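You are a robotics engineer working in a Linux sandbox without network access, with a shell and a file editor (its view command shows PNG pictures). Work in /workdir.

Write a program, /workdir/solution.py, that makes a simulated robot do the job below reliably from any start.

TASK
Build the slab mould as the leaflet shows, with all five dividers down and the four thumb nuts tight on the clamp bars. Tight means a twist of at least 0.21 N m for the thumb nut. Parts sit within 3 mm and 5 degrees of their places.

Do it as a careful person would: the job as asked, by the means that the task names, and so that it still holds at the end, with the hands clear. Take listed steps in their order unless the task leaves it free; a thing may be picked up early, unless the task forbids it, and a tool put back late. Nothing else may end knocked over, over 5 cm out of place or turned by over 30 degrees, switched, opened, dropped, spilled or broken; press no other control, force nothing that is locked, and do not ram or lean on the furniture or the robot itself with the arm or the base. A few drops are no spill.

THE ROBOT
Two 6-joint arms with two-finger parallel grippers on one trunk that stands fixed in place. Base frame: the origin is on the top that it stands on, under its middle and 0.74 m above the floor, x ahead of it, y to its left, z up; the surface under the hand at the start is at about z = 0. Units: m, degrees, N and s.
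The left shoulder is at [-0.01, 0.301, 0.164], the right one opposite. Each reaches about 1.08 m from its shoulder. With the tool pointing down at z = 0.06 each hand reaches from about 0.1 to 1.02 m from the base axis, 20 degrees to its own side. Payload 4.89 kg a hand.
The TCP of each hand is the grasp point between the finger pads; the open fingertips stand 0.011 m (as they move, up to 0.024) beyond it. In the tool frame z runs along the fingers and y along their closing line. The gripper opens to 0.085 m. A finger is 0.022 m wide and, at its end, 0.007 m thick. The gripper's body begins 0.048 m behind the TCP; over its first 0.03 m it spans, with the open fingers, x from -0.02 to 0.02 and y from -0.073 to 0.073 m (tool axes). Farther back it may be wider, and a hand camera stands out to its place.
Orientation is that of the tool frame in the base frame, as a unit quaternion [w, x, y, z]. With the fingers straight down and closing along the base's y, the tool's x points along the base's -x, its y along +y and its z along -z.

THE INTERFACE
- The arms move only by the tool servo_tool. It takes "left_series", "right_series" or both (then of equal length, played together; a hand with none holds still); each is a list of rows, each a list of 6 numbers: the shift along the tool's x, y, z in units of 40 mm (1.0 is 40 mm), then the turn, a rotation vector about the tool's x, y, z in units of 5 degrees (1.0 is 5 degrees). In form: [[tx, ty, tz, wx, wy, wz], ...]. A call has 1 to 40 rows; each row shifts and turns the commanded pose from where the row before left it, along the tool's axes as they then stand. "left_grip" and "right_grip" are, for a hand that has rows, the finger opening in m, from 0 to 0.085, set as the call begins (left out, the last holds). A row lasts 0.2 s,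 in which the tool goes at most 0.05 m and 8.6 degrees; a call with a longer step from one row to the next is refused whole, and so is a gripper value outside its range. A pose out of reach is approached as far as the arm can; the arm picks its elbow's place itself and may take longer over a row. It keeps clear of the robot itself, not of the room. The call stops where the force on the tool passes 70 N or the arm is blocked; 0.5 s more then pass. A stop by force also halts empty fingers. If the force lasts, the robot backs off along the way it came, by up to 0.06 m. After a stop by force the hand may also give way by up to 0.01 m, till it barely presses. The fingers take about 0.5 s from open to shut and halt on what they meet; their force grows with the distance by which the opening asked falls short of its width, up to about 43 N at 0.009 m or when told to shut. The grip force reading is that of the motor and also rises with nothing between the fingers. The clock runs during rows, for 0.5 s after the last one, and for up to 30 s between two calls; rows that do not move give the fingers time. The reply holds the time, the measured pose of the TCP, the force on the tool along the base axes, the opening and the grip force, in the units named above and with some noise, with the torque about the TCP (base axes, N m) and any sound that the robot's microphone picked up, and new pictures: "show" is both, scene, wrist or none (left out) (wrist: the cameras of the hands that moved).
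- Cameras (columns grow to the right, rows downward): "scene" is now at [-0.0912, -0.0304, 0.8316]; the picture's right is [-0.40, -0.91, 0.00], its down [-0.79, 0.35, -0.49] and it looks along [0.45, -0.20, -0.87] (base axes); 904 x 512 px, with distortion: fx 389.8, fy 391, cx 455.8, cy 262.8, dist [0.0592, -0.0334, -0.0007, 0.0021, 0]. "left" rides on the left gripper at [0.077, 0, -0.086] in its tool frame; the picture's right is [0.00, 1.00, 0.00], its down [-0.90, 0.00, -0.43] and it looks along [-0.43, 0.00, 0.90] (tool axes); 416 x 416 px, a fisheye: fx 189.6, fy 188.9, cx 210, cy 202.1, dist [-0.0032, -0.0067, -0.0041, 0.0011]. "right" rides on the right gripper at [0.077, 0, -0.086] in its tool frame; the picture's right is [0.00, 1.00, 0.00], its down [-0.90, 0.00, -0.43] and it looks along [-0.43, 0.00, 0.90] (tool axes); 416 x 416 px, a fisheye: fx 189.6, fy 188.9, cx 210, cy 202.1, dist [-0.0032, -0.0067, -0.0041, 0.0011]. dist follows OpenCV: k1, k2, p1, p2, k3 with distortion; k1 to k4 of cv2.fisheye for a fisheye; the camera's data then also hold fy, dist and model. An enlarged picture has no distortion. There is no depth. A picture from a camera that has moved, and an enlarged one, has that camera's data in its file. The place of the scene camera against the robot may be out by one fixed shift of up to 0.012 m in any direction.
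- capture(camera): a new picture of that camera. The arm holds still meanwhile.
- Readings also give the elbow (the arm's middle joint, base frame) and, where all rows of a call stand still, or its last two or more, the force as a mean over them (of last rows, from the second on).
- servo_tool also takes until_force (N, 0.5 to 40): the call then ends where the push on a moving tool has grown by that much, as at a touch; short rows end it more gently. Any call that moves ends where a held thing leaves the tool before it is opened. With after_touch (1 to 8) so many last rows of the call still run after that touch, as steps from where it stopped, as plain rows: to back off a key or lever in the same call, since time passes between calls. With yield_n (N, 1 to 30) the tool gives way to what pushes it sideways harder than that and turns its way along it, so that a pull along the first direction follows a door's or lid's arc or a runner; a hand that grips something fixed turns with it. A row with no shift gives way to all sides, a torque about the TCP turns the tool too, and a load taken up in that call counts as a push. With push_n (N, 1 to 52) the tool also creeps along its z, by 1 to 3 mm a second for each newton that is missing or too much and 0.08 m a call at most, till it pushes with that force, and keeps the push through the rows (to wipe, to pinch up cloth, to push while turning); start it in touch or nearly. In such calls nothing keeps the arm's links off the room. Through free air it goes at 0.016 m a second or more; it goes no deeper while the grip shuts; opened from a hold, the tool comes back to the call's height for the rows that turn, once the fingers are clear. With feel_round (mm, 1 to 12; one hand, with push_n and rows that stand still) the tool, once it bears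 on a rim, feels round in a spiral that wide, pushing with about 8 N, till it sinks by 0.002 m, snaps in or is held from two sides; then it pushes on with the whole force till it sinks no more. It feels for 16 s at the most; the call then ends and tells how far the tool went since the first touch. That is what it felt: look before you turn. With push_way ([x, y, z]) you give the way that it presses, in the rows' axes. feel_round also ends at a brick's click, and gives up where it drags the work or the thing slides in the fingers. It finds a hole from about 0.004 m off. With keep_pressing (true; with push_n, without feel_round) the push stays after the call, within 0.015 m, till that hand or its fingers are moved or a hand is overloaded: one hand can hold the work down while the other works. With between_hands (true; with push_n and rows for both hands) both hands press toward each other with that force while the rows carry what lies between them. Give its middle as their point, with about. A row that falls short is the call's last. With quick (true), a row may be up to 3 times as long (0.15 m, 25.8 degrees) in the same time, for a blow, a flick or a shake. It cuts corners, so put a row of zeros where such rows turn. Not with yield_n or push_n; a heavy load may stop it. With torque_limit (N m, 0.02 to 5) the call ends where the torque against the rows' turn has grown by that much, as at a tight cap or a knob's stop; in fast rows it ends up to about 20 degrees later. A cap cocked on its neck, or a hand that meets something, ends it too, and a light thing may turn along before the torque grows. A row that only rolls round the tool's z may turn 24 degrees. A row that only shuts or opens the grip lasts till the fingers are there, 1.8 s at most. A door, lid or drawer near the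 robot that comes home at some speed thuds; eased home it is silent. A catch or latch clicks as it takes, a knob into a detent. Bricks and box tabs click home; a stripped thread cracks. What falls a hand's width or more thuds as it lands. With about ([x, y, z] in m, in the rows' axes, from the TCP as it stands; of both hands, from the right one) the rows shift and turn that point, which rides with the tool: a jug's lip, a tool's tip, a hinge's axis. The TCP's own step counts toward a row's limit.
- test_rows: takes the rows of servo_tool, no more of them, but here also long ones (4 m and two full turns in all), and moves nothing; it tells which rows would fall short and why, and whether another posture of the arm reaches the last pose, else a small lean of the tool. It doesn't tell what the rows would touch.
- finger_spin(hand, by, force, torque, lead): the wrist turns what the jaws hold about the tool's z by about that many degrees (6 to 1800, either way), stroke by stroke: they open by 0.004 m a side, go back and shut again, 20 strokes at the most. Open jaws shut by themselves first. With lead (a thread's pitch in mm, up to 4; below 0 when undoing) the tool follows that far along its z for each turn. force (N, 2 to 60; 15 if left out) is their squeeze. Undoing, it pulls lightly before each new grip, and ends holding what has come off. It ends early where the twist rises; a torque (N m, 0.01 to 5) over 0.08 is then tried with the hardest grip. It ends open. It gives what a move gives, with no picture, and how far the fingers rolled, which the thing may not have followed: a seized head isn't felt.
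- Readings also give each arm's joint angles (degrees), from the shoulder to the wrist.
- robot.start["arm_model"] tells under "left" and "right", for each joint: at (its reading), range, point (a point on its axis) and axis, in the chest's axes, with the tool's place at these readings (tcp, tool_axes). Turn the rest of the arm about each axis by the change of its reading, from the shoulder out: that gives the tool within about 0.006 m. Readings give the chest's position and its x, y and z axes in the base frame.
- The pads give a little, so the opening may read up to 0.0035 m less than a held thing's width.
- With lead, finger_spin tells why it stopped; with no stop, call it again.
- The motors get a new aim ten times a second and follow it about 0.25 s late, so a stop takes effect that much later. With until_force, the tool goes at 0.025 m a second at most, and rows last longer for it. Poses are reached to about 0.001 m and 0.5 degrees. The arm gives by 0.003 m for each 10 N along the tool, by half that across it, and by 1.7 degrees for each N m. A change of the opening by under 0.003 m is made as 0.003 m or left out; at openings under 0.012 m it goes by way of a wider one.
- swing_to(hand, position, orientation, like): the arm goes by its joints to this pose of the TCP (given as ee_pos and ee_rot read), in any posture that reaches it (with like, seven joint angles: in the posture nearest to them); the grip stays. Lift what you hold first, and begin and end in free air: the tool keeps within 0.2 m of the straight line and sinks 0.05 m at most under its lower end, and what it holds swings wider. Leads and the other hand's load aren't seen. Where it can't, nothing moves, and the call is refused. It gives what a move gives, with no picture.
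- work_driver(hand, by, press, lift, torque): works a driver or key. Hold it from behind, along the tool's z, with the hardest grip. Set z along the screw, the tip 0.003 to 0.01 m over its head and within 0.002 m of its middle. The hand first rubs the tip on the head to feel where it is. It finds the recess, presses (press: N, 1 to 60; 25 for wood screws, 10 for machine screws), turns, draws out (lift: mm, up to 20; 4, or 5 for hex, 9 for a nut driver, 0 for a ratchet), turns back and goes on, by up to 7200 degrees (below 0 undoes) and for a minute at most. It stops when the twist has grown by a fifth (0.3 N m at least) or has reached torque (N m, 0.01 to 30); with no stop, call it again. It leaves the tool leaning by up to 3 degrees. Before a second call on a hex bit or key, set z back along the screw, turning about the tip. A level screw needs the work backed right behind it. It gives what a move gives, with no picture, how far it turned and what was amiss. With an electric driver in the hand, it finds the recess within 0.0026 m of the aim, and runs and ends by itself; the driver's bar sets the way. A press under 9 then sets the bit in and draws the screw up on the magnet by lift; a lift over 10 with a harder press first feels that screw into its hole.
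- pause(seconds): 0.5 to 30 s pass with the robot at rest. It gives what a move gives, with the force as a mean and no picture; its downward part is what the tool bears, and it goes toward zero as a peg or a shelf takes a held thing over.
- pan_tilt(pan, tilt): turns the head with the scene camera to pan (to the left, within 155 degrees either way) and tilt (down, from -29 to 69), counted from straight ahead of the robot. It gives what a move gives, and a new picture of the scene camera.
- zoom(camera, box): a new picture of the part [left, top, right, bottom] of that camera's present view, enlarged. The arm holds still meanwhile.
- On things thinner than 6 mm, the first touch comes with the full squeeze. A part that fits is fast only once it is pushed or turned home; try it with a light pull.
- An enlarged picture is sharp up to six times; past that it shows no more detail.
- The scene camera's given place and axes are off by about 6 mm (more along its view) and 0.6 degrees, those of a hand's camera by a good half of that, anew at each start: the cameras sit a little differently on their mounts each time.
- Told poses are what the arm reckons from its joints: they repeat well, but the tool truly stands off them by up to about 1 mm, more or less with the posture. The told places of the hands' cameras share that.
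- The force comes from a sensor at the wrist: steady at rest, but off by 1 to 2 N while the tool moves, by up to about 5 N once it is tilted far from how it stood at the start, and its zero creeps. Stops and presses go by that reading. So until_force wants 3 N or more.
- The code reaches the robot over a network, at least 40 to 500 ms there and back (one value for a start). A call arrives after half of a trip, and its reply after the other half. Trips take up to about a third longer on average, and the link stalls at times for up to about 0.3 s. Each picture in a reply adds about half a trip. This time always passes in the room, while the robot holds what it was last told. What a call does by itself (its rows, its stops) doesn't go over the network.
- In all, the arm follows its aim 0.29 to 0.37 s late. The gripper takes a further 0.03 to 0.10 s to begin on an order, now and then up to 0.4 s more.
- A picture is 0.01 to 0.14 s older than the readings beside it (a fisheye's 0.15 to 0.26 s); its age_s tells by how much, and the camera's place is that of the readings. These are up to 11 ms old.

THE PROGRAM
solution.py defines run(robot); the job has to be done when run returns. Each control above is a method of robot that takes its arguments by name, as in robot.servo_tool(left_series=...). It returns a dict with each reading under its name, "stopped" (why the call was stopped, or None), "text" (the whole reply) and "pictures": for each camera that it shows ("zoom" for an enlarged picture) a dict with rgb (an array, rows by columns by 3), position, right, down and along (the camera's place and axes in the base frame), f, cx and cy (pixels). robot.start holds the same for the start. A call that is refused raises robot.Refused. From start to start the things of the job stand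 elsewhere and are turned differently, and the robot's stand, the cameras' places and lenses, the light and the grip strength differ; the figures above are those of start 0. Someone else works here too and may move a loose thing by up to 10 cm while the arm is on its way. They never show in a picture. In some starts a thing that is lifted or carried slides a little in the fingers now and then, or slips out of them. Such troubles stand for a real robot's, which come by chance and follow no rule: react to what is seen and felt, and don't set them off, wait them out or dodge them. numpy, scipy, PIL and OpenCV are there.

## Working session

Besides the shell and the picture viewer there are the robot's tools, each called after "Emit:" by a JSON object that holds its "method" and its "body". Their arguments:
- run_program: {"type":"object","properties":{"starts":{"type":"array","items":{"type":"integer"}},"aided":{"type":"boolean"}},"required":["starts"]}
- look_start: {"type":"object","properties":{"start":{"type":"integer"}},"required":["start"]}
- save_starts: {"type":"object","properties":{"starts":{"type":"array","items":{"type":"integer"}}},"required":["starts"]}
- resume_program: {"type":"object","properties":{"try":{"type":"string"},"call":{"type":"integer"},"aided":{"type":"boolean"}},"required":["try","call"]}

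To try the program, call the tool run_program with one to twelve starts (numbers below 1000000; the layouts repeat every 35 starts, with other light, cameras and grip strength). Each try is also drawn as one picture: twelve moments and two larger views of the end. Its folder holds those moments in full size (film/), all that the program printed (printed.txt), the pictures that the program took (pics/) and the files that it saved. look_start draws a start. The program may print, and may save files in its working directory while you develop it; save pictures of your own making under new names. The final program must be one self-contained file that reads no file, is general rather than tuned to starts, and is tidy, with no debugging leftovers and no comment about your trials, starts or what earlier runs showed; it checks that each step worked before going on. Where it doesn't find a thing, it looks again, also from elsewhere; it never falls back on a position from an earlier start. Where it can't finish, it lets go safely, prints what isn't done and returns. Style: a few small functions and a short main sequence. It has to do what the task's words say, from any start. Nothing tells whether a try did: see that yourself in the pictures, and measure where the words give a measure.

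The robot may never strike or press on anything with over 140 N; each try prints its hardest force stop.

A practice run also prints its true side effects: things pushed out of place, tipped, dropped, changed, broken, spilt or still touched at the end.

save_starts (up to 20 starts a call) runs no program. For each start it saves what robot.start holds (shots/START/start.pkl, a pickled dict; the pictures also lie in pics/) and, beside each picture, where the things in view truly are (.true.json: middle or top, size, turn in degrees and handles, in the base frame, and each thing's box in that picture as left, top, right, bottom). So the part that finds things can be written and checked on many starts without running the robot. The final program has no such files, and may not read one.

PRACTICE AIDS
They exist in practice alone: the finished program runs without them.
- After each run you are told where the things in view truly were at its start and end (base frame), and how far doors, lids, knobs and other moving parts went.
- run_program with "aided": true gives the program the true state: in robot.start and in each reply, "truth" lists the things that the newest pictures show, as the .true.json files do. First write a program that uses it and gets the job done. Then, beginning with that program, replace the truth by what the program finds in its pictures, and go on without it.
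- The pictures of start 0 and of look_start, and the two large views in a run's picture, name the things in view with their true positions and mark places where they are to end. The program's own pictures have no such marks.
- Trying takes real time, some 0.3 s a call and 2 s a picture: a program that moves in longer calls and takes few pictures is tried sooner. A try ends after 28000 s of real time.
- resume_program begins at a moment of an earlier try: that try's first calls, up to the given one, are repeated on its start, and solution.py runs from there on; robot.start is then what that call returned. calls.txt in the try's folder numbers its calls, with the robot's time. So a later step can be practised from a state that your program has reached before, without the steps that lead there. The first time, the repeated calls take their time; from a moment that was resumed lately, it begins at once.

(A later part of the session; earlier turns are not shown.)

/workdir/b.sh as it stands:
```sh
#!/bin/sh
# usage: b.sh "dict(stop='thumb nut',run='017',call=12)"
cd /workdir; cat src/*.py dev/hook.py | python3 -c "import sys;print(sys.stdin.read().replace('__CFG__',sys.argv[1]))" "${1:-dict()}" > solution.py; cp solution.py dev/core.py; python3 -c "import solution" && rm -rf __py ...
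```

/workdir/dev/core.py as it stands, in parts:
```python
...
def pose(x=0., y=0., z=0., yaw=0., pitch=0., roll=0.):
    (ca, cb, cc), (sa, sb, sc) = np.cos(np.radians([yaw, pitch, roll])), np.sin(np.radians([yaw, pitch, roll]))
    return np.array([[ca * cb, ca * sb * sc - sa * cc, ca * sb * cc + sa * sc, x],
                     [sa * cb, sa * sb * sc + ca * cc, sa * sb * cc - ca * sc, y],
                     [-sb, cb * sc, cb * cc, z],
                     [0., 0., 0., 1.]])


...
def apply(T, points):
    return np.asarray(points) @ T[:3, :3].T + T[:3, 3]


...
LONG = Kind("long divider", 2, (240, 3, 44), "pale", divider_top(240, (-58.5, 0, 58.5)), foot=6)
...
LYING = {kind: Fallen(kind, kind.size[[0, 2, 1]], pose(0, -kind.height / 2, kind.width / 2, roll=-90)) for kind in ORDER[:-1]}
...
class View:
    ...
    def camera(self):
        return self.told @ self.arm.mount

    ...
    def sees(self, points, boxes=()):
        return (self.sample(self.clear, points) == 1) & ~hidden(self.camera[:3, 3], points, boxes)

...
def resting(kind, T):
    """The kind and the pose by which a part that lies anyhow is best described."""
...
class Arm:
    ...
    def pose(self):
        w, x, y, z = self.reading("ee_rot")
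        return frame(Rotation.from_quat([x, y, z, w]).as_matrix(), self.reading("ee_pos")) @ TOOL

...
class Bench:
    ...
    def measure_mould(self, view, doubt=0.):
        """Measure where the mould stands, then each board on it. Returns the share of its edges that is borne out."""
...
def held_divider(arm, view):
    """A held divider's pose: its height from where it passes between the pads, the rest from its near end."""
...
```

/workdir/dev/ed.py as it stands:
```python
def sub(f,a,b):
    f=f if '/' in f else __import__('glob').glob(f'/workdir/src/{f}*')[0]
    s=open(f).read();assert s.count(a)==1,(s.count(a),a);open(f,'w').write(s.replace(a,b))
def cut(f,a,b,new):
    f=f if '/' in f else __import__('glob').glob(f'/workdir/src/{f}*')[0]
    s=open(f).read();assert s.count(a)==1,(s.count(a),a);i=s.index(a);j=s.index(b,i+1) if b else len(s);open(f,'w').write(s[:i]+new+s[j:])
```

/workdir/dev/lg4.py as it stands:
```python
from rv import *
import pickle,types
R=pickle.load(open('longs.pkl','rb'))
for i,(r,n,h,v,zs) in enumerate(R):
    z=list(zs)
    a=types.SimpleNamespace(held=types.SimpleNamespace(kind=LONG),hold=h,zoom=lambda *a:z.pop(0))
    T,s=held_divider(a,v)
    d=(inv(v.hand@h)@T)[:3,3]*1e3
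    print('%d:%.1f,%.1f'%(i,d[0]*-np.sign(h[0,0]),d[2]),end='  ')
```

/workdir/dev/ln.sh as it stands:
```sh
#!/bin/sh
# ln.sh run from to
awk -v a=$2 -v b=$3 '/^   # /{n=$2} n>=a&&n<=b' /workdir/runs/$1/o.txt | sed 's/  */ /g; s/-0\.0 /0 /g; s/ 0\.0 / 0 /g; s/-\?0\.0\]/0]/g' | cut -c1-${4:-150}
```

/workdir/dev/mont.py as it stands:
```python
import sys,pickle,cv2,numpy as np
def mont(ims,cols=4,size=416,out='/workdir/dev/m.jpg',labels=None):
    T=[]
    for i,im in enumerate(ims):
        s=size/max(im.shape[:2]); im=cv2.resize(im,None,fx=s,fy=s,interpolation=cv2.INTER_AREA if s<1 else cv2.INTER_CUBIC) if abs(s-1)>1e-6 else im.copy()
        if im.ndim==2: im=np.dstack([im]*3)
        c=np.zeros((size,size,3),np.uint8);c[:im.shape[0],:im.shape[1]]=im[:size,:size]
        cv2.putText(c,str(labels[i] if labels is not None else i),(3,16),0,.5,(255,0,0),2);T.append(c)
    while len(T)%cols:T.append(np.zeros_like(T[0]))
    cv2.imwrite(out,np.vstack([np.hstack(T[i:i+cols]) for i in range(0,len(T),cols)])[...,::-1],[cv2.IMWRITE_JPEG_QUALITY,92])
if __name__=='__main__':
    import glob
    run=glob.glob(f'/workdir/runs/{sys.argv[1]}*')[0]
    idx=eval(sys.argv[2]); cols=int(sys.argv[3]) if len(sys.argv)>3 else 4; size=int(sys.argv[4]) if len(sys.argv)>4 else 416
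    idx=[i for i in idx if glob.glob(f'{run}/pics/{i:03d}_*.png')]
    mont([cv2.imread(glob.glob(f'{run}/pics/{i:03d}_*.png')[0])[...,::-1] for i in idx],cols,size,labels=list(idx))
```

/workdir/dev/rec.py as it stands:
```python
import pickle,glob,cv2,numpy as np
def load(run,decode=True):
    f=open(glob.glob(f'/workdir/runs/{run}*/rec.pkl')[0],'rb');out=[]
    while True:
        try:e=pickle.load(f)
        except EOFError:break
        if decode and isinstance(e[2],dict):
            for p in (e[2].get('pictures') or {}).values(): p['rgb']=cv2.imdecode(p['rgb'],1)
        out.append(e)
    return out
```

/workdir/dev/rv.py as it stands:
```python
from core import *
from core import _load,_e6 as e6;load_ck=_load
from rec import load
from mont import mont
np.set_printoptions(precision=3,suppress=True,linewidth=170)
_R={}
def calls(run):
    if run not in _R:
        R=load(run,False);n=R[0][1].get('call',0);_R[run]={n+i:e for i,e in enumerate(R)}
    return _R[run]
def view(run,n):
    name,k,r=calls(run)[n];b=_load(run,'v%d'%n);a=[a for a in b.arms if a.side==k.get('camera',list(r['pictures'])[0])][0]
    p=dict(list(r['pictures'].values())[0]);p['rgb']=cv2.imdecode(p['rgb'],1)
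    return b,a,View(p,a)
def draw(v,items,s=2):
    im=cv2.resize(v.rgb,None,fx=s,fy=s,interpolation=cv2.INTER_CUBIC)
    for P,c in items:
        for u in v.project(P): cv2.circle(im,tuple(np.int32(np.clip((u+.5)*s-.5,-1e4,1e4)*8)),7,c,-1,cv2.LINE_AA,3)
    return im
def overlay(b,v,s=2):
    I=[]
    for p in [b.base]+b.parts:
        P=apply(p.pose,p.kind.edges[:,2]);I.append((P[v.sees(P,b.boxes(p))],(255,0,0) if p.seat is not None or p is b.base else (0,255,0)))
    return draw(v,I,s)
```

```bash
cd /workdir/dev; python3 - <<'E'
from ed import sub
sub('27','''@ inv(LYING[kind].step)
    return kind, T
''','''@ inv(LYING[kind].step)
        roll = np.degrees(np.arctan2(T[2, 1], T[2, 2]))
        T = T @ pose(roll=-roll * (abs(roll) < 4))    # the pictures cannot tell so slight a roll from lying flat
    return kind, T
''')
E
cd ..; ./b.sh; cd dev; python3 - <<'E'
from rv import *
for r in (88,92,-87,80):
    k,T=resting(LONG,pose(.2,.2,.002,30,1,r));print(k.name,e6(T))
E
./ln.sh 048_start143 458 545 150 | grep -v "LOOK\|zoom\|grip=0.085" | head -90; grep -n "def grips_for\|def easy_grips\|def holds" -A28 ../src/40_plan.py | head -90
```

```text
long divider [211.0 180.9 1.3 | -150.0 -1.0 -0.0]
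long divider [210.9 181.0 -0.3 | -150.0 -1.0 -0.0]
long divider [189.0 219.1 1.7 | 30.0 1.0 -0.0]
long divider [211.0 181.0 4.3 | -150.0 -1.0 10.0]
 confirm thumb nut[397.6 216.4 0 | 0 0.0 0] 0.88
 confirm thumb nut[398.3 217.0 0 | 0 0.0 0] 0.93
 found long divider [240. 3. 44.] False [455.0 295.4 2.1 | -0.4 0.1 0]
 TRUE None
===== long divider call 458 t 930.7 cpu 217
> survey end board
 mould 0.90 [268.6 -16.4 0 | -90.0 0 0] s0(-3.0 -1.3 0.1) e1(1.3 2.0 -0.2) e0(-1.1 -3.5 -0.0) l0(0.0 -0.3 0.1) s1(3.3 -0.5 0.0)
 mould 0.93 [268.5 -16.4 0 | -90.0 0 0] s0(-3.3 -1.4 0.1) e1(0.7 2.7 0.1) e0(-0.3 -4.1 -0.0) l0(0.0 -0.2 0.1) s1(3.5 -0.6 0.0)
> inspect grip 1.6 left long divider[455.0 295.4 0 | -0.4 0 0] hand[-75.0 0 47.0 | 0 0.0 0] o17
 # 467 t940 L 4 grip=0.06 [379.9 295.8 132.3 | -0.3 -0.1 -0.2] F -0.2 1.5 0.5 M -0.19 -0.04 0.02 w60.5 
 confirm thumb nut[397.2 217.0 0 | 0 0.0 0] 0.88
 confirm thumb nut[395.8 217.7 0 | 0 0.0 0] 0.85
 confirm long divider[456.2 296.0 0 | -0.4 0 0] 1.00
> take grip 1.6 left long divider[456.2 296.0 0 | -0.4 0 0] hand[-75.0 0 47.0 | 0 0.0 0] o17
 # 471 t946 L 4 [381.2 296.7 132.2 | -0.3 -0.1 -0.2] F 0.1 1.1 0.4 M -0.14 0.01 0.01 w85.1 
 # 472 t948 L 2 grip=0.017 [380.7 296.8 87.3 | -0.3 0 -0.2] F 0.2 0.7 0.5 M -0.08 0.03 -0.01 w16.3 
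 # 473 t950 L 1 until_force=6 [381.0 296.9 47.3 | -0.3 0 -0.2] F 0.2 1.1 0.8 M -0.13 0.04 -0.01 w16.3 
 confirm long divider[455.3 296.3 0 | -0.3 0 0] 1.00
 # 475 t952 L 1 grip=0.0 [380.9 296.9 47.4 | -0.3 0 -0.2] F 0.01 0.95 0.87 M -0.1 0.04 -0.01 w2.8 
 # 477 t958 L 2 until_force=12 [381.3 296.7 132.4 | -0.3 0 -0.2] F 0.3 1.1 -0.1 M -0.15 0.08 -0.02 w2.8 
> build_in plan 2.0 slot1 turn0 grip 1.6 left long divider[455.3 296.3 0 | -0.3 0 0] hand[-75.0 0 47.0 | 0 0.0 0] o17
 # 478 t961 R 13 [319.0 -270.4 379.8 | 9.9 -0.2 0.2] F -1.2 -0.1 0.7 M 0.01 -0.15 -0.04 w85.1 
 # 479 t966 L 19 [296.7 57.3 172.9 | -90.0 0.2 -0.2] F -0.2 1.1 0.1 M -0.14 -0.02 -0.01 w2.8 
 # 480 t967 L 1 [256.9 57.6 156.1 | -89.8 0.2 -0.1] F 0.6 1.3 0 M -0.14 0.09 -0.01 w2.8 
 hold [65.2 0 -47.3 | 0 0 0] 0.90
 mould 0.81 [267.9 -17.2 0 | -90.4 0 0] s0(-4.3 -1.4 -0.0) e1(0.7 3.1 0.1) e0(-0.2 -4.6 0.2) l0(-1.4 -0.3 0.1) s1(4.4 -0.5 0.1)
 err [-5.8 -39.1 37.8 | 0.4 0.2 -0.1]
 # 484 t969 L 2 [296.9 51.9 119.2 | -90.5 -0.6 -0.1] F -1.0 0.4 2.2 M -0.45 -0.07 -0.05 w2.8 
 err [0.1 0 1.4 | -0.2 -0.7 -0.1]
 # 486 t971 L 1 [296.9 52.0 118.2 | -90.6 -0.6 -0.1] F -0.6 1.3 3.3 M -0.67 -0.03 -0.04 w2.8 
 err [0.3 -0.1 0.5 | -0.3 -0.6 0]
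 # 488 t973 L 1 [296.8 51.6 117.9 | -90.6 0 0] F -0.2 1.9 3.1 M -0.68 -0.03 0 w2.8 
 # 490 t976 L 1 until_force=6 [297.0 52.5 110.1 | -90.6 -0.2 0] F 0.2 1.7 3.4 M -0.68 0.06 -0.04 w2.8 
 # 492 t978 L 1 until_force=6 [296.9 52.2 100.8 | -90.6 0 0] F 0 2.1 3.5 M -0.65 0 -0.02 w2.8 
 # 494 t981 L 1 until_force=7 [296.7 52.7 72.1 | -90.6 0.2 0] F 0.2 1.1 1.7 M -0.36 0.03 0 w2.8 STOP touch 
> wiggle left 0.002 0.002
 # 496 t989 L 30 [297.2 52.1 71.9 | -90.5 0.5 0.3] F 0.28 0.15 10.82 M -0.3 -0.06 -0.07 w2.8 
 # 497 t990 L 1 until_force=12 [297.1 52.3 71.9 | -90.5 0.6 0.3] F 0.2 0.3 1.7 M -0.09 0.02 -0.02 w2.8 STOP touch 
> wiggle left 0.002 0.002
 # 499 t998 L 30 [297.7 52.4 71.6 | -90.5 0.6 0] F 0.38 0.2 10.46 M -0.27 0.01 -0.02 w2.8 
 # 500 t999 L 1 until_force=18 [297.1 52.2 71.8 | -90.5 0.7 -0.1] F 0.2 0.4 1.8 M -0.14 0.01 0 w2.8 STOP touch 
 # 502 t1001 L 1 grip=0.017 [296.2 52.3 71.7 | -90.5 0.8 0] F -0.08 1.23 0.39 M -0.17 -0.01 0 w16.8 
 # 503 t1002 L 1 [296.1 52.4 106.7 | -90.5 0.7 0.1] F 0.4 0.7 -0.4 M -0.06 0.06 -0.02 w16.8 
 # 504 t1003 L 3 grip=0.0 [300.0 52.4 106.4 | -90.5 0.8 0] F -0.11 0.98 0.11 M -0.17 -0.01 -0.02 w0.0 
 # 505 t1005 L 1 until_force=8 [300.6 52.3 93.6 | -90.5 0.6 0] F -0.1 0.2 2.7 M -0.08 -0.01 0 w0.0 STOP touch 
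 # 506 t1006 L 1 [300.6 52.4 93.7 | -90.5 0.8 0] F 0.01 0.56 2.23 M -0.07 0.01 0 w0.0 
 # 507 t1007 L 1 until_force=20 [300.2 52.2 87.6 | -90.5 0.7 -0.1] F -0.6 1.6 4.5 M -0.14 0.05 -0.03 w0.0 STOP touch 
 # 508 t1008 L 1 [300.2 52.1 87.6 | -90.5 0.8 -0.2] F -0.51 1.43 4.54 M -0.12 0.09 -0.04 w0.0 
excess 3.7
 # 509 t1010 L 3 grip=0.017 [296.4 51.9 120.9 | -90.5 0.8 -0.2] F -0.31 1.4 0.07 M -0.12 0.01 -0.01 w16.8 
 # 510 t1012 L 2 until_force=6 [296.8 52.8 71.1 | -90.5 0.8 -0.2] F -0.1 0.9 0.4 M -0.13 -0.01 0 w16.8 
 # 511 t1014 L 1 grip=0.0 [296.7 53.1 70.9 | -90.5 0.8 -0.2] F -0.26 0.8 0.58 M -0.1 -0.03 0 w0.0 
 # 512 t1015 L 1 grip=0.017 [296.7 53.1 70.9 | -90.5 0.8 -0.2] F -0.25 0.83 0.53 M -0.13 -0.02 0 w16.8 
!! TROUBLE the fingers did not close on a long divider
> back_off
 # 513 t1019 L 2 until_force=15 [296.4 52.2 150.4 | -90.5 0.6 0] F 0.1 1.0 0 M -0.09 0.01 0 w16.8 
===== long divider call 513 t 1018.6 cpu 220
> recover long divider[295.9 -17.4 16.0 | -90.4 0 0]
 # 514 t1021 L 9 [289.2 224.1 380.6 | -20.0 0.3 0.6] F 0.6 0.5 -0.5 M -0.04 0.08 -0.03 w16.8 
 # 523 t1036 L 2 [319.5 267.0 381.1 | -10.2 0.1 0.3] F 0.1 1.0 0.4 M -0.12 0.02 0 w16.8 
 cands 0.76[298. -18. 43.] t90 0.74[298. -25. 45.] t90 0.73[298. -25. 45.] t90 0.70[298. -33. 47.] t90 0.61[341. -14. 34.] t79
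 found long divider [240. 44. 3.] False [275.9 -18.0 41.9 | 90.1 12.5 0]
 TRUE None
> take grip 2.9 left long divider[275.9 -18.0 41.9 | 90.1 12.5 0] hand[-75.0 0 23.5 | 180.0 0 0] o51
 # 526 t1057 R 14 [318.7 -269.8 379.7 | 9.9 -0.1 0] F -0.9 -0.2 1.0 M 0.03 -0.13 -0.03 w85.1 
 # 527 t1060 L 11 [275.6 -68.3 161.4 | -89.7 -11.6 -0.1] F -0.3 1.1 0.5 M -0.11 -0.03 -0.01 w16.8 
 # 528 t1061 L 2 grip=0.051 [275.6 -77.6 117.6 | -89.7 -11.8 -0.1] F 0.2 1.1 0.9 M -0.09 0.03 -0.03 w50.8 
 # 529 t1064 L 1 until_force=6 [275.5 -86.2 75.0 | -89.7 -11.7 -0.4] F -0.4 0.5 2.1 M -0.08 0.01 -0.01 w50.8 STOP touch 
 # 531 t1067 L 1 grip=0.0 [276.0 -86.0 75.9 | -89.9 -11.8 -0.2] F -0.29 1.14 3.11 M -0.05 -0.04 -0.02 w43.9 
 # 533 t1072 L 2 until_force=12 [276.1 -69.6 158.1 | -90.0 -12.3 -0.3] F -0.3 -2.1 -0.5 M -0.41 0.01 -0.08 w43.9 
> hand_over grip 2.9 left long divider[275.9 -18.0 41.9 | 90.1 12.5 0] hand[-75.0 0 23.5 | 180.0 0 0] o51
 # 534 t1077 L 17 [397.5 -72.7 248.6 | 24.8 0 -45.3] F -1.1 0.8 0.4 M 0.02 -0.07 0.06 w43.9 
 # 536 t1084 R 26 grip=0.027 [378.3 -179.2 313.7 | -155.3 0 -44.9] F -1.9 1.0 2.7 M -0.36 -0.32 -0.15 w27.1 
 # 537 t1087 R 2 until_force=6 [358.5 -137.7 267.4 | -155.2 -0.1 -44.8] F -1.5 1.1 3.3 M -0.43 -0.29 -0.13 w27.1 STOP touch 
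!! TROUBLE the right arm was stopped on its way (stopped in row 2 (right hand): the force on the tool changed by as much as was asked; the commanded p
 # 538 t1089 R 2 [378.2 -179.5 314.0 | -155.3 0.1 -44.8] F -2.0 1.0 2.9 M -0.39 -0.34 -0.18 w27.1 
> back_off
===== long divider call 538 t 1088.6 cpu 238
> put_aside grip 2.9 left long divider[275.9 -18.0 41.9 | 90.1 12.5 0] hand[-75.0 0 23.5 | 180.0 0 0] o51
> set_down grip 2.9 left long divider[362.5 -173.3 171.0 | -155.0 0 45.0] hand[-75.0 0 23.5 | 180.0 0 0] o51 [200.0 200.0 0 | 180.0 0 0]
 # 539 t1093 L 8 [277.4 202.5 148.7 | -0.6 -0.1 0.2] F 0.2 0.9 0.3 M -0.11 0.01 -0.02 w43.9 
 # 540 t1094 L 2 [277.0 202.3 73.4 | -0.6 -0.1 0.2] F 0.3 0.7 0.2 M -0.09 0.03 -0.01 w43.9 
 # 541 t1097 L 2 until_force=8 [276.8 202.7 21.7 | -0.5 0.5 0] F 0.7 0.8 0.6 M -0.12 0.16 0.03 w43.9 STOP touch 
 # 543 t1099 L 1 grip=0.058 [277.4 202.4 21.9 | -0.5 -0.1 0] F -0.07 0.79 0.92 M -0.09 0.02 0 w57.5 
 # 544 t1100 L 1 [276.7 202.6 66.4 | -0.5 -0.2 -0.1] F 0 1.3 -0.5 M -0.17 0.03 -0.03 w57.5 
 # 545 t1102 L 1 grip=0.06 [277.0 202.5 106.9 | -0.5 -0.2 0] F 0.4 0.9 -0.1 M -0.13 0.07 -0.04 w60.7 
===== long divider call 545 t 1101.9 cpu 240
> recover long divider[200.0 200.0 0 | 180.0 0 0]
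121:def holds(kind, leaning=False, makeshift=False):
122-    """Ways to hold a part, as (cost, pose of the hand in the part's frame). Makeshift ones serve only to take it
123-    out of a tight spot."""
124-    if kind in TIPPING:
125-        full, aside, depth = TIPPING[kind]
126-        return [(2.5 * (lean < full), pose(z=kind.step[2, 3], pitch=lean) @ pose(-aside * np.sign(lean), 0, TIP - depth, flip))
127-                for lean in (full, 0, 18, -18, -36) for flip in (0, 180)]
128-    offsets = [x for x in (0, .029, -.029, .056, -.056, .075, -.075) if abs(x) < (.3 + .05 * leaning) * kind.length]
129-    pitches = (0, 12, -12, 24, -24, 36, -36) if makeshift or leaning and kind is not NUT else (0,)
130-    most_roll = {SIDE: 12, END: 6, BAR: 12, NUT: 12}.get(kind, 0) * makeshift
131-    rolls = range(-most_roll, most_roll + 1, 6)
132-    flips, z = ((0,), .012) if kind is NUT else ((0, 180), max(kind.height - .014, .0105))
133-    if kind in LYING.values():
134-        z, pitches = (z - .004, pitches) if kind.height > THIN else (.0065, (0,))
135-    found = []
136-    for x, flip, pitch, roll in itertools.product(offsets, flips, pitches, rolls):
137-        hand = pose(x, 0, z + (.15 * abs(pitch) + .25 * abs(roll)) * MM, flip, pitch, roll) @ pose(z=TIP - .008)
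138-        end = apply(inv(hand), (kind.length / 2 * (1 if flip else -1), 0, kind.height)) - EYE
139-        blind = kind.foot > 0 and end[0] < .6 * end[2]    # the divider's end would be out of the camera's sight
140-        lopsided = kind.standing is SIDE and abs(x) > .04    # its weight may turn it in the fingers
141-        found.append((abs(x) / .05 + abs(pitch - 3) / 25 + abs(roll) / 8 + 1.5 * (blind or lopsided), hand))
142-    return found
143-
144-
145-def site_costs(bench, arm, part, hands):
146-    """Cost and finger opening for each pose of a hand that takes or leaves a part."""
147-    hands, width = np.array(hands), part.kind.width
148-    openings = width + np.array([.014, .007] if width > .01 else [.014])
149-    low = np.array([risk(bench, arm, hands, opening, part=part) + .4 * i for i, opening in enumerate(openings)])
--
164:def easy_grips(bench, part, arms, options=None):
165-    """The grips by which a part can be got hold of at all, the best first."""
166-    found = [grip for arm in arms for grip in grips(bench, arm, part, options or holds(part.kind, True, True))]
167-    return sorted((grip for grip in found if grip.cost < 2 * TOO_RISKY), key=lambda grip: grip.cost)
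168-
169-
170-def plans(bench, arm, parts, slots, leaning):
171-    """For each part and slot, the ways in which an arm can take the one to the other."""
172-    kind = parts[0].kind
173-    options = holds(kind, leaning)
174-    turns = {SIDE: (0,), END: (0,), NUT: range(0, 360, 20)}.get(kind, (0, 180))
175-    takes = {part: grips(bench, arm, part, options) for part in parts}
176-    for slot in slots:
177-        ends = [(i, turn) for i in range(len(options)) for turn in turns]
178-        seat = bench.base.pose @ SEATS[kind][slot]
179-        hands = np.array([seat @ pose(yaw=turn) @ options[i][1] for i, turn in ends])
180-        costs, openings = site_costs(bench, arm, Part(kind, seat), hands)
181-        if kind is NUT:    # the hand needs room to turn on clockwise
182-            costs += np.mean([np.minimum(np.roll(costs, step), 3) for step in range(1, 9)], 0)
183-        for tried in bench.tries[kind, slot][1:]:    # what has gone wrong twice is rather done from another side
184-            costs += .4 * (hands[:, :3, 0] @ tried[:3, 0] > .8)
185-        for part, ((i, turn), cost, opening) in itertools.product(parts, zip(ends, costs, openings)):
186-            distance = gap(arm.aim, part.pose)[0] + gap(part.pose, seat)[0]
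187-            yield Plan(takes[part][i].cost + cost + distance / 3, takes[part][i], slot, turn, opening)
188-
189-
190-def over(T):
191-    return raised(T, CRUISE - T[2, 3])
192-
```

```bash
cd /workdir/dev; python3 - <<'E'
from ed import sub
sub('50','''    corner, out = apply(T, end - [0, 0, .002]) + shift, T[:3, 0] * np.sign(end[0])
    if view.sees([corner])[0]:
''','''    corner, out, eye = apply(T, end - [0, 0, .002]) + shift, T[:3, 0] * np.sign(end[0]), view.camera[:3, 3]
    if view.sees([corner])[0] and (corner - eye) @ out > 0:    # an end face in sight would pass for more of the edge
''')
sub('50','''found - view.camera[:3, 3]
''','''found - eye
''')
E
cd ..; ./b.sh; cd dev; python3 lg4.py; echo; cat mall.sh; cd ..; diff -r src_bak6 src
```

```text
0:-0.0,0.0  1:0.1,0.0  2:-0.3,0.0  3:-0.5,-0.0  4:-0.6,-5.9  5:0.1,0.0  6:-0.0,0.0  7:-0.1,0.0  8:-0.1,0.0  9:0.0,0.0  10:-0.3,-0.0  11:-0.4,0.0  12:-0.2,0.0  13:-0.0,0.0  14:-0.1,0.0  15:-0.1,0.0  16:-0.1,0.0  17:-0.5,-0.0  18:-0.3,0.0  19:-0.3,-0.0  20:0.1,0.0  21:-0.2,0.0  22:-1.7,0.0  23:0.2,-4.1  24:-0.3,-0.0  25:-0.2,0.0  26:0.1,-0.0  27:-0.3,0.0  28:0.0,-6.0  29:-0.0,0.0  30:-0.2,-0.0  31:-0.1,-0.0  32:-0.1,0.0  33:-0.0,-0.0  34:-0.3,0.0  35:0.8,-2.2  36:-0.0,-0.0  37:-0.6,0.0  38:-0.7,0.0  39:-0.1,0.0  40:-0.3,0.0  41:-0.0,-0.0  42:0.2,0.0  43:0.0,-0.0  44:-0.2,0.0  45:-0.2,-0.0  46:0.0,-17.2  47:0.2,-0.0  48:-0.0,0.0  49:-0.0,-0.7  50:-0.0,-0.0  51:-0.3,-0.0  52:-0.0,0.0  53:-0.0,0.0  54:0.3,-0.0  55:-0.2,-0.0  56:-0.1,-0.0  57:-0.3,0.0  58:-0.3,0.0  59:-0.4,-0.0  60:0.1,0.0  61:-0.1,0.0  62:-0.1,0.0  63:-0.5,-14.6  64:0.0,0.0  65:0.2,0.0  66:-0.2,0.0  67:-0.8,-0.0  68:-0.1,0.0  69:0.1,0.0  70:-0.3,0.0  71:-0.2,0.0  
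#!/bin/sh
cd /workdir/dev; export OMP_NUM_THREADS=1 OPENBLAS_NUM_THREADS=1
echo ${@:-$(seq 0 34)} | tr ' ' '\n' | xargs -P2 -n1 timeout 250 python3 mock.py > m0.txt 2>&1; grep -v "^ " m0.txt | sort -n | python3 -c "
import sys,re
for l in sys.stdin: print(re.sub(r'(BACK\([^)]*\) ?)\1+',r'\1* ',l.rstrip())[:260])"
diff -r src_bak6/27_fallen.py src/27_fallen.py
177a178,179
>         roll = np.degrees(np.arctan2(T[2, 1], T[2, 2]))
>         T = T @ pose(roll=-roll * (abs(roll) < 4))    # the pictures cannot tell so slight a roll from lying flat
diff -r src_bak6/35_bench.py src/35_bench.py
147c147,148
<             for part in self.built(SIDE) + self.built(END) + self.built(LONG):
---
>             boards = self.built(SIDE) + self.built(END) + self.built(LONG)
>             for part in boards:
152c153,157
<             self.move_base(raised(T, -T[2, 3]))
---
>             offset = sum(part.seat[0, 3] for part in self.built(SIDE)) / 2 * (not self.built(BAR))
>             drift = pose(offset - np.clip(offset, -.0015, .0015))    # the side boards have no more play on the studs
>             for part in boards:
>                 part.seat = inv(drift) @ part.seat
>             self.move_base(raised(T, -T[2, 3]) @ drift)
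diff -r src_bak6/50_job.py src/50_job.py
251,254c251,253
<     if (found - pad) @ up < -.002:
<         T = pose(*found - pad) @ T
<     corner, out = apply(T, end - [0, 0, .002]), T[:3, 0] * np.sign(end[0])
<     if view.sees([corner])[0]:
---
>     shift = (found - pad) * ((found - pad) @ up < -.002)
>     corner, out, eye = apply(T, end - [0, 0, .002]) + shift, T[:3, 0] * np.sign(end[0]), view.camera[:3, 3]
>     if view.sees([corner])[0] and (corner - eye) @ out > 0:    # an end face in sight would pass for more of the edge
256,257c255,259
<         T = pose(*(found - corner) * (sharpness > .2)) @ T
<     return T, max(share, .6)
---
>         shift, ray = shift + (found - corner) * (sharpness > .2), found - eye
>         if abs(shift @ out) > .002 and ray @ out > .3 * norm(ray):    # seen aslant, an end that has sunk seems drawn in
>             sag = shift - ray * (shift @ out) / (ray @ out)
>             shift = sag if -TIP < sag @ up < .002 else shift
>     return pose(*shift) @ T, max(share, .6)
diff -r src_bak6/55_recover.py src/55_recover.py
28a29,36
> def standing_under(views, kind, near, boxes):
>     """The pose of a divider that stands right under a place, if close pictures show one."""
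>     close = [view for view in views if norm((view.camera - near)[:2, 3]) < .16]
>     T, share = fit(close, kind.edges, pose(*near[:2, 3], 0, yaw_of(near)), dict(x=.005, y=.005, z=.002, yaw=2), boxes)
>     if kind.foot and len(close) > 3 and share > .68 and -.003 < T[2, 3] < kind.foot + .003:
>         yield T
> 
> 
32a41,43
>     for T in standing_under(views, kind, near, boxes):
>         if bench.vacant(kind, T):
>             return [T]
```

```bash
cd /workdir; dev/mall.sh 3 19; cat src/*.py > solution.py; python3 -m pyflakes solution.py 2>&1 | head; python3 -c "import solution; print(solution.run)"; rm -rf __pycache__; grep -n "open(\|print(\|pickle\|truth" solution.py; awk 'length>135' solution.py | wc -l; head -30 solution.py
```

```text
3 OK  cpu11 rows889 TOUCHr1 TOUCHr1 SETr5.2 bar
19 OK  cpu18 rows805 SETr0.6 nut
python3.13: No module named pyflakes
<function run at 0x7fdb0202a660>
2125:        print("Not done. Still to be built in:", ", ".join(missing))
2127:        print("Not done. The last thumb nut is not known to be tight.")
2129:        print("Done. All boards, dividers and bars are down, and the four thumb nuts are tight.")
2142:                print("Giving up:", trouble)
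1
"""Build the slab mould: side boards, end boards, dividers, clamp bars, thumb nuts.

Lengths are in metres and angles in degrees. A pose is a 4 x 4 matrix in the robot's base frame. A part's own
frame lies in the middle of its underside, x along it and z up. A hand's frame is its tool frame turned so that
z points up when the fingers point down; its camera then sits on the -x side.
"""
import itertools
import re
from collections import defaultdict, namedtuple
from contextlib import suppress
from functools import cached_property

import cv2
import numpy as np
from numpy.linalg import inv, norm
from scipy.ndimage import distance_transform_edt
from scipy.optimize import linear_sum_assignment
from scipy.spatial.transform import Rotation

MM = 1e-3


# ---------------------------------------------------------------- poses

def pose(x=0., y=0., z=0., yaw=0., pitch=0., roll=0.):
    (ca, cb, cc), (sa, sb, sc) = np.cos(np.radians([yaw, pitch, roll])), np.sin(np.radians([yaw, pitch, roll]))
    return np.array([[ca * cb, ca * sb * sc - sa * cc, ca * sb * cc + sa * sc, x],
                     [sa * cb, sa * sb * sc + ca * cc, sa * sb * cc - ca * sc, y],
                     [-sb, cb * sc, cb * cc, z],
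                     [0., 0., 0., 1.]])
```

```bash
cd /workdir; for r in runs/045_start104 runs/045_start85 runs/045_start37 runs/048_start143 runs/048_start145 runs/048_start147 runs/041_start19; do awk -v r=$r '/^=====/{k=$2} /^   # .*LOOK/{n=$2} /^      hold/{if(k=="cross") print r,n,$2,$3,$4}' $r/o.txt; done | sed 's/runs\///' > dev/cr.txt; cd dev; python3 - <<'E'
from rv import *
import types
for l in open('cr.txt'):
    r,n,*old=l.split();n=int(n)
    b,a,v=view(r,n);z=[view(r,n+k)[2] for k in (1,2) if calls(r)[n+k][0]=='zoom']
    A=types.SimpleNamespace(held=a.held,hold=a.hold,zoom=lambda *a:z.pop(0))
    T,s=held_divider(A,v);a.hold=inv(v.hand)@T
    before=b.base.pose;sh=b.measure_mould(v)
    print(r,n,*old,'->',e6(a.hold),len(z),'| mould %.2f'%sh,e6(inv(before)@b.base.pose))
E
```

```text
045_start104 251 [6.0 0.3 -51.8 -> [6.1 0.3 -51.4 | 0.0 -12.0 -0.0] 0 | mould 0.90 [-0.0 -0.6 0.0 | 0.1 0.0 0.0]
045_start104 284 [5.6 0.4 -48.7 -> [5.6 0.4 -48.7 | -0.0 -12.0 0.0] 0 | mould 0.90 [0.3 0.1 0.0 | 0.0 0.0 0.0]
045_start104 314 [1.4 0.5 -47.4 -> [1.4 0.5 -47.4 | 0.1 0.0 -0.0] 0 | mould 0.93 [-0.1 -0.3 0.0 | 0.0 0.0 0.0]
045_start85 252 [-0.1 0.5 -46.7 -> [-0.1 0.5 -46.7 | -0.0 0.0 0.0] 0 | mould 0.96 [0.9 -0.2 0.0 | 0.1 0.0 0.0]
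045_start85 281 [5.0 0.6 -47.9 -> [4.1 0.6 -48.1 | 0.0 -12.0 -0.0] 0 | mould 0.95 [-0.6 1.0 0.0 | -0.1 0.0 0.0]
045_start85 311 [-0.0 0.6 -47.5 -> [-0.0 0.6 -47.5 | -0.0 0.0 0.0] 0 | mould 0.96 [0.2 -0.3 0.0 | -0.0 0.0 0.0]
045_start37 226 [0.5 0.1 -46.0 -> [0.0 0.1 -46.0 | 0.0 0.0 -0.0] 0 | mould 0.93 [-0.2 1.5 0.0 | 0.1 0.0 0.0]
045_start37 274 [0.7 0.1 -51.5 -> [0.9 0.1 -51.4 | 0.0 0.0 -0.0] 0 | mould 0.93 [0.2 -0.7 0.0 | -0.1 0.0 0.0]
045_start37 306 [1.0 0.1 -51.5 -> [1.0 0.1 -50.3 | 0.0 0.0 -0.0] 0 | mould 0.92 [-1.0 0.2 0.0 | 0.0 0.0 0.0]
048_start143 800 [-1.6 0.3 -51.6 -> [-1.6 0.3 -51.4 | 0.0 0.0 0.0] 0 | mould 0.95 [-3.5 0.6 0.0 | 0.0 0.0 0.0]
048_start143 829 [-0.2 0.1 -47.0 -> [-0.1 0.1 -47.0 | -0.0 0.0 -0.0] 0 | mould 0.87 [-2.6 -0.6 0.0 | -0.3 0.0 0.0]
048_start143 859 [-0.6 0.3 -54.3 -> [-0.8 0.3 -54.4 | -0.0 0.0 -0.0] 0 | mould 0.86 [-2.7 0.3 0.0 | -0.0 0.0 0.0]
048_start145 460 [0.5 0.4 -46.7 -> [0.5 0.4 -46.7 | -0.0 0.0 0.0] 0 | mould 0.91 [-0.8 0.1 0.0 | 0.1 0.0 0.0]
048_start145 490 [-0.1 0.4 -47.3 -> [-0.0 0.4 -47.3 | -0.0 0.0 0.0] 0 | mould 0.92 [0.5 -0.0 0.0 | -0.1 0.0 0.0]
048_start145 518 [0.8 0.2 -61.8 -> [0.8 0.2 -61.8 | -0.0 0.0 0.0] 0 | mould 0.92 [-0.6 0.3 0.0 | 0.0 0.0 0.0]
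048_start147 238 [0.5 0.2 -46.7 -> [0.5 0.2 -46.7 | 0.0 0.0 -0.0] 0 | mould 0.84 [0.5 -0.4 0.0 | 0.5 0.0 0.0]
048_start147 268 [2.9 0.2 -46.6 -> [3.2 0.2 -46.6 | 0.0 0.0 -0.0] 0 | mould 0.83 [-0.4 0.0 0.0 | 0.0 0.0 0.0]
048_start147 296 [0.1 0.1 -46.3 -> [0.0 0.1 -46.3 | 0.0 0.0 0.0] 0 | mould 0.88 [-0.5 0.0 0.0 | 0.0 0.0 0.0]
041_start19 268 [-0.6 -0.2 -47.4 -> [-0.6 -0.2 -47.4 | 0.0 0.0 -0.0] 0 | mould 0.91 [0.4 -0.2 0.0 | 0.1 0.0 0.0]
041_start19 302 [-0.9 -0.5 -58.2 -> [-0.9 -0.5 -58.4 | 0.0 0.0 0.0] 0 | mould 0.90 [-0.0 -0.1 0.0 | 0.0 0.0 0.0]
041_start19 357 [0.0 -0.0 -46.6 -> [0.0 -0.0 -46.6 | 0.0 0.0 -0.0] 0 | mould 0.90 [0.3 0.1 0.0 | 0.1 0.0 0.0]
```

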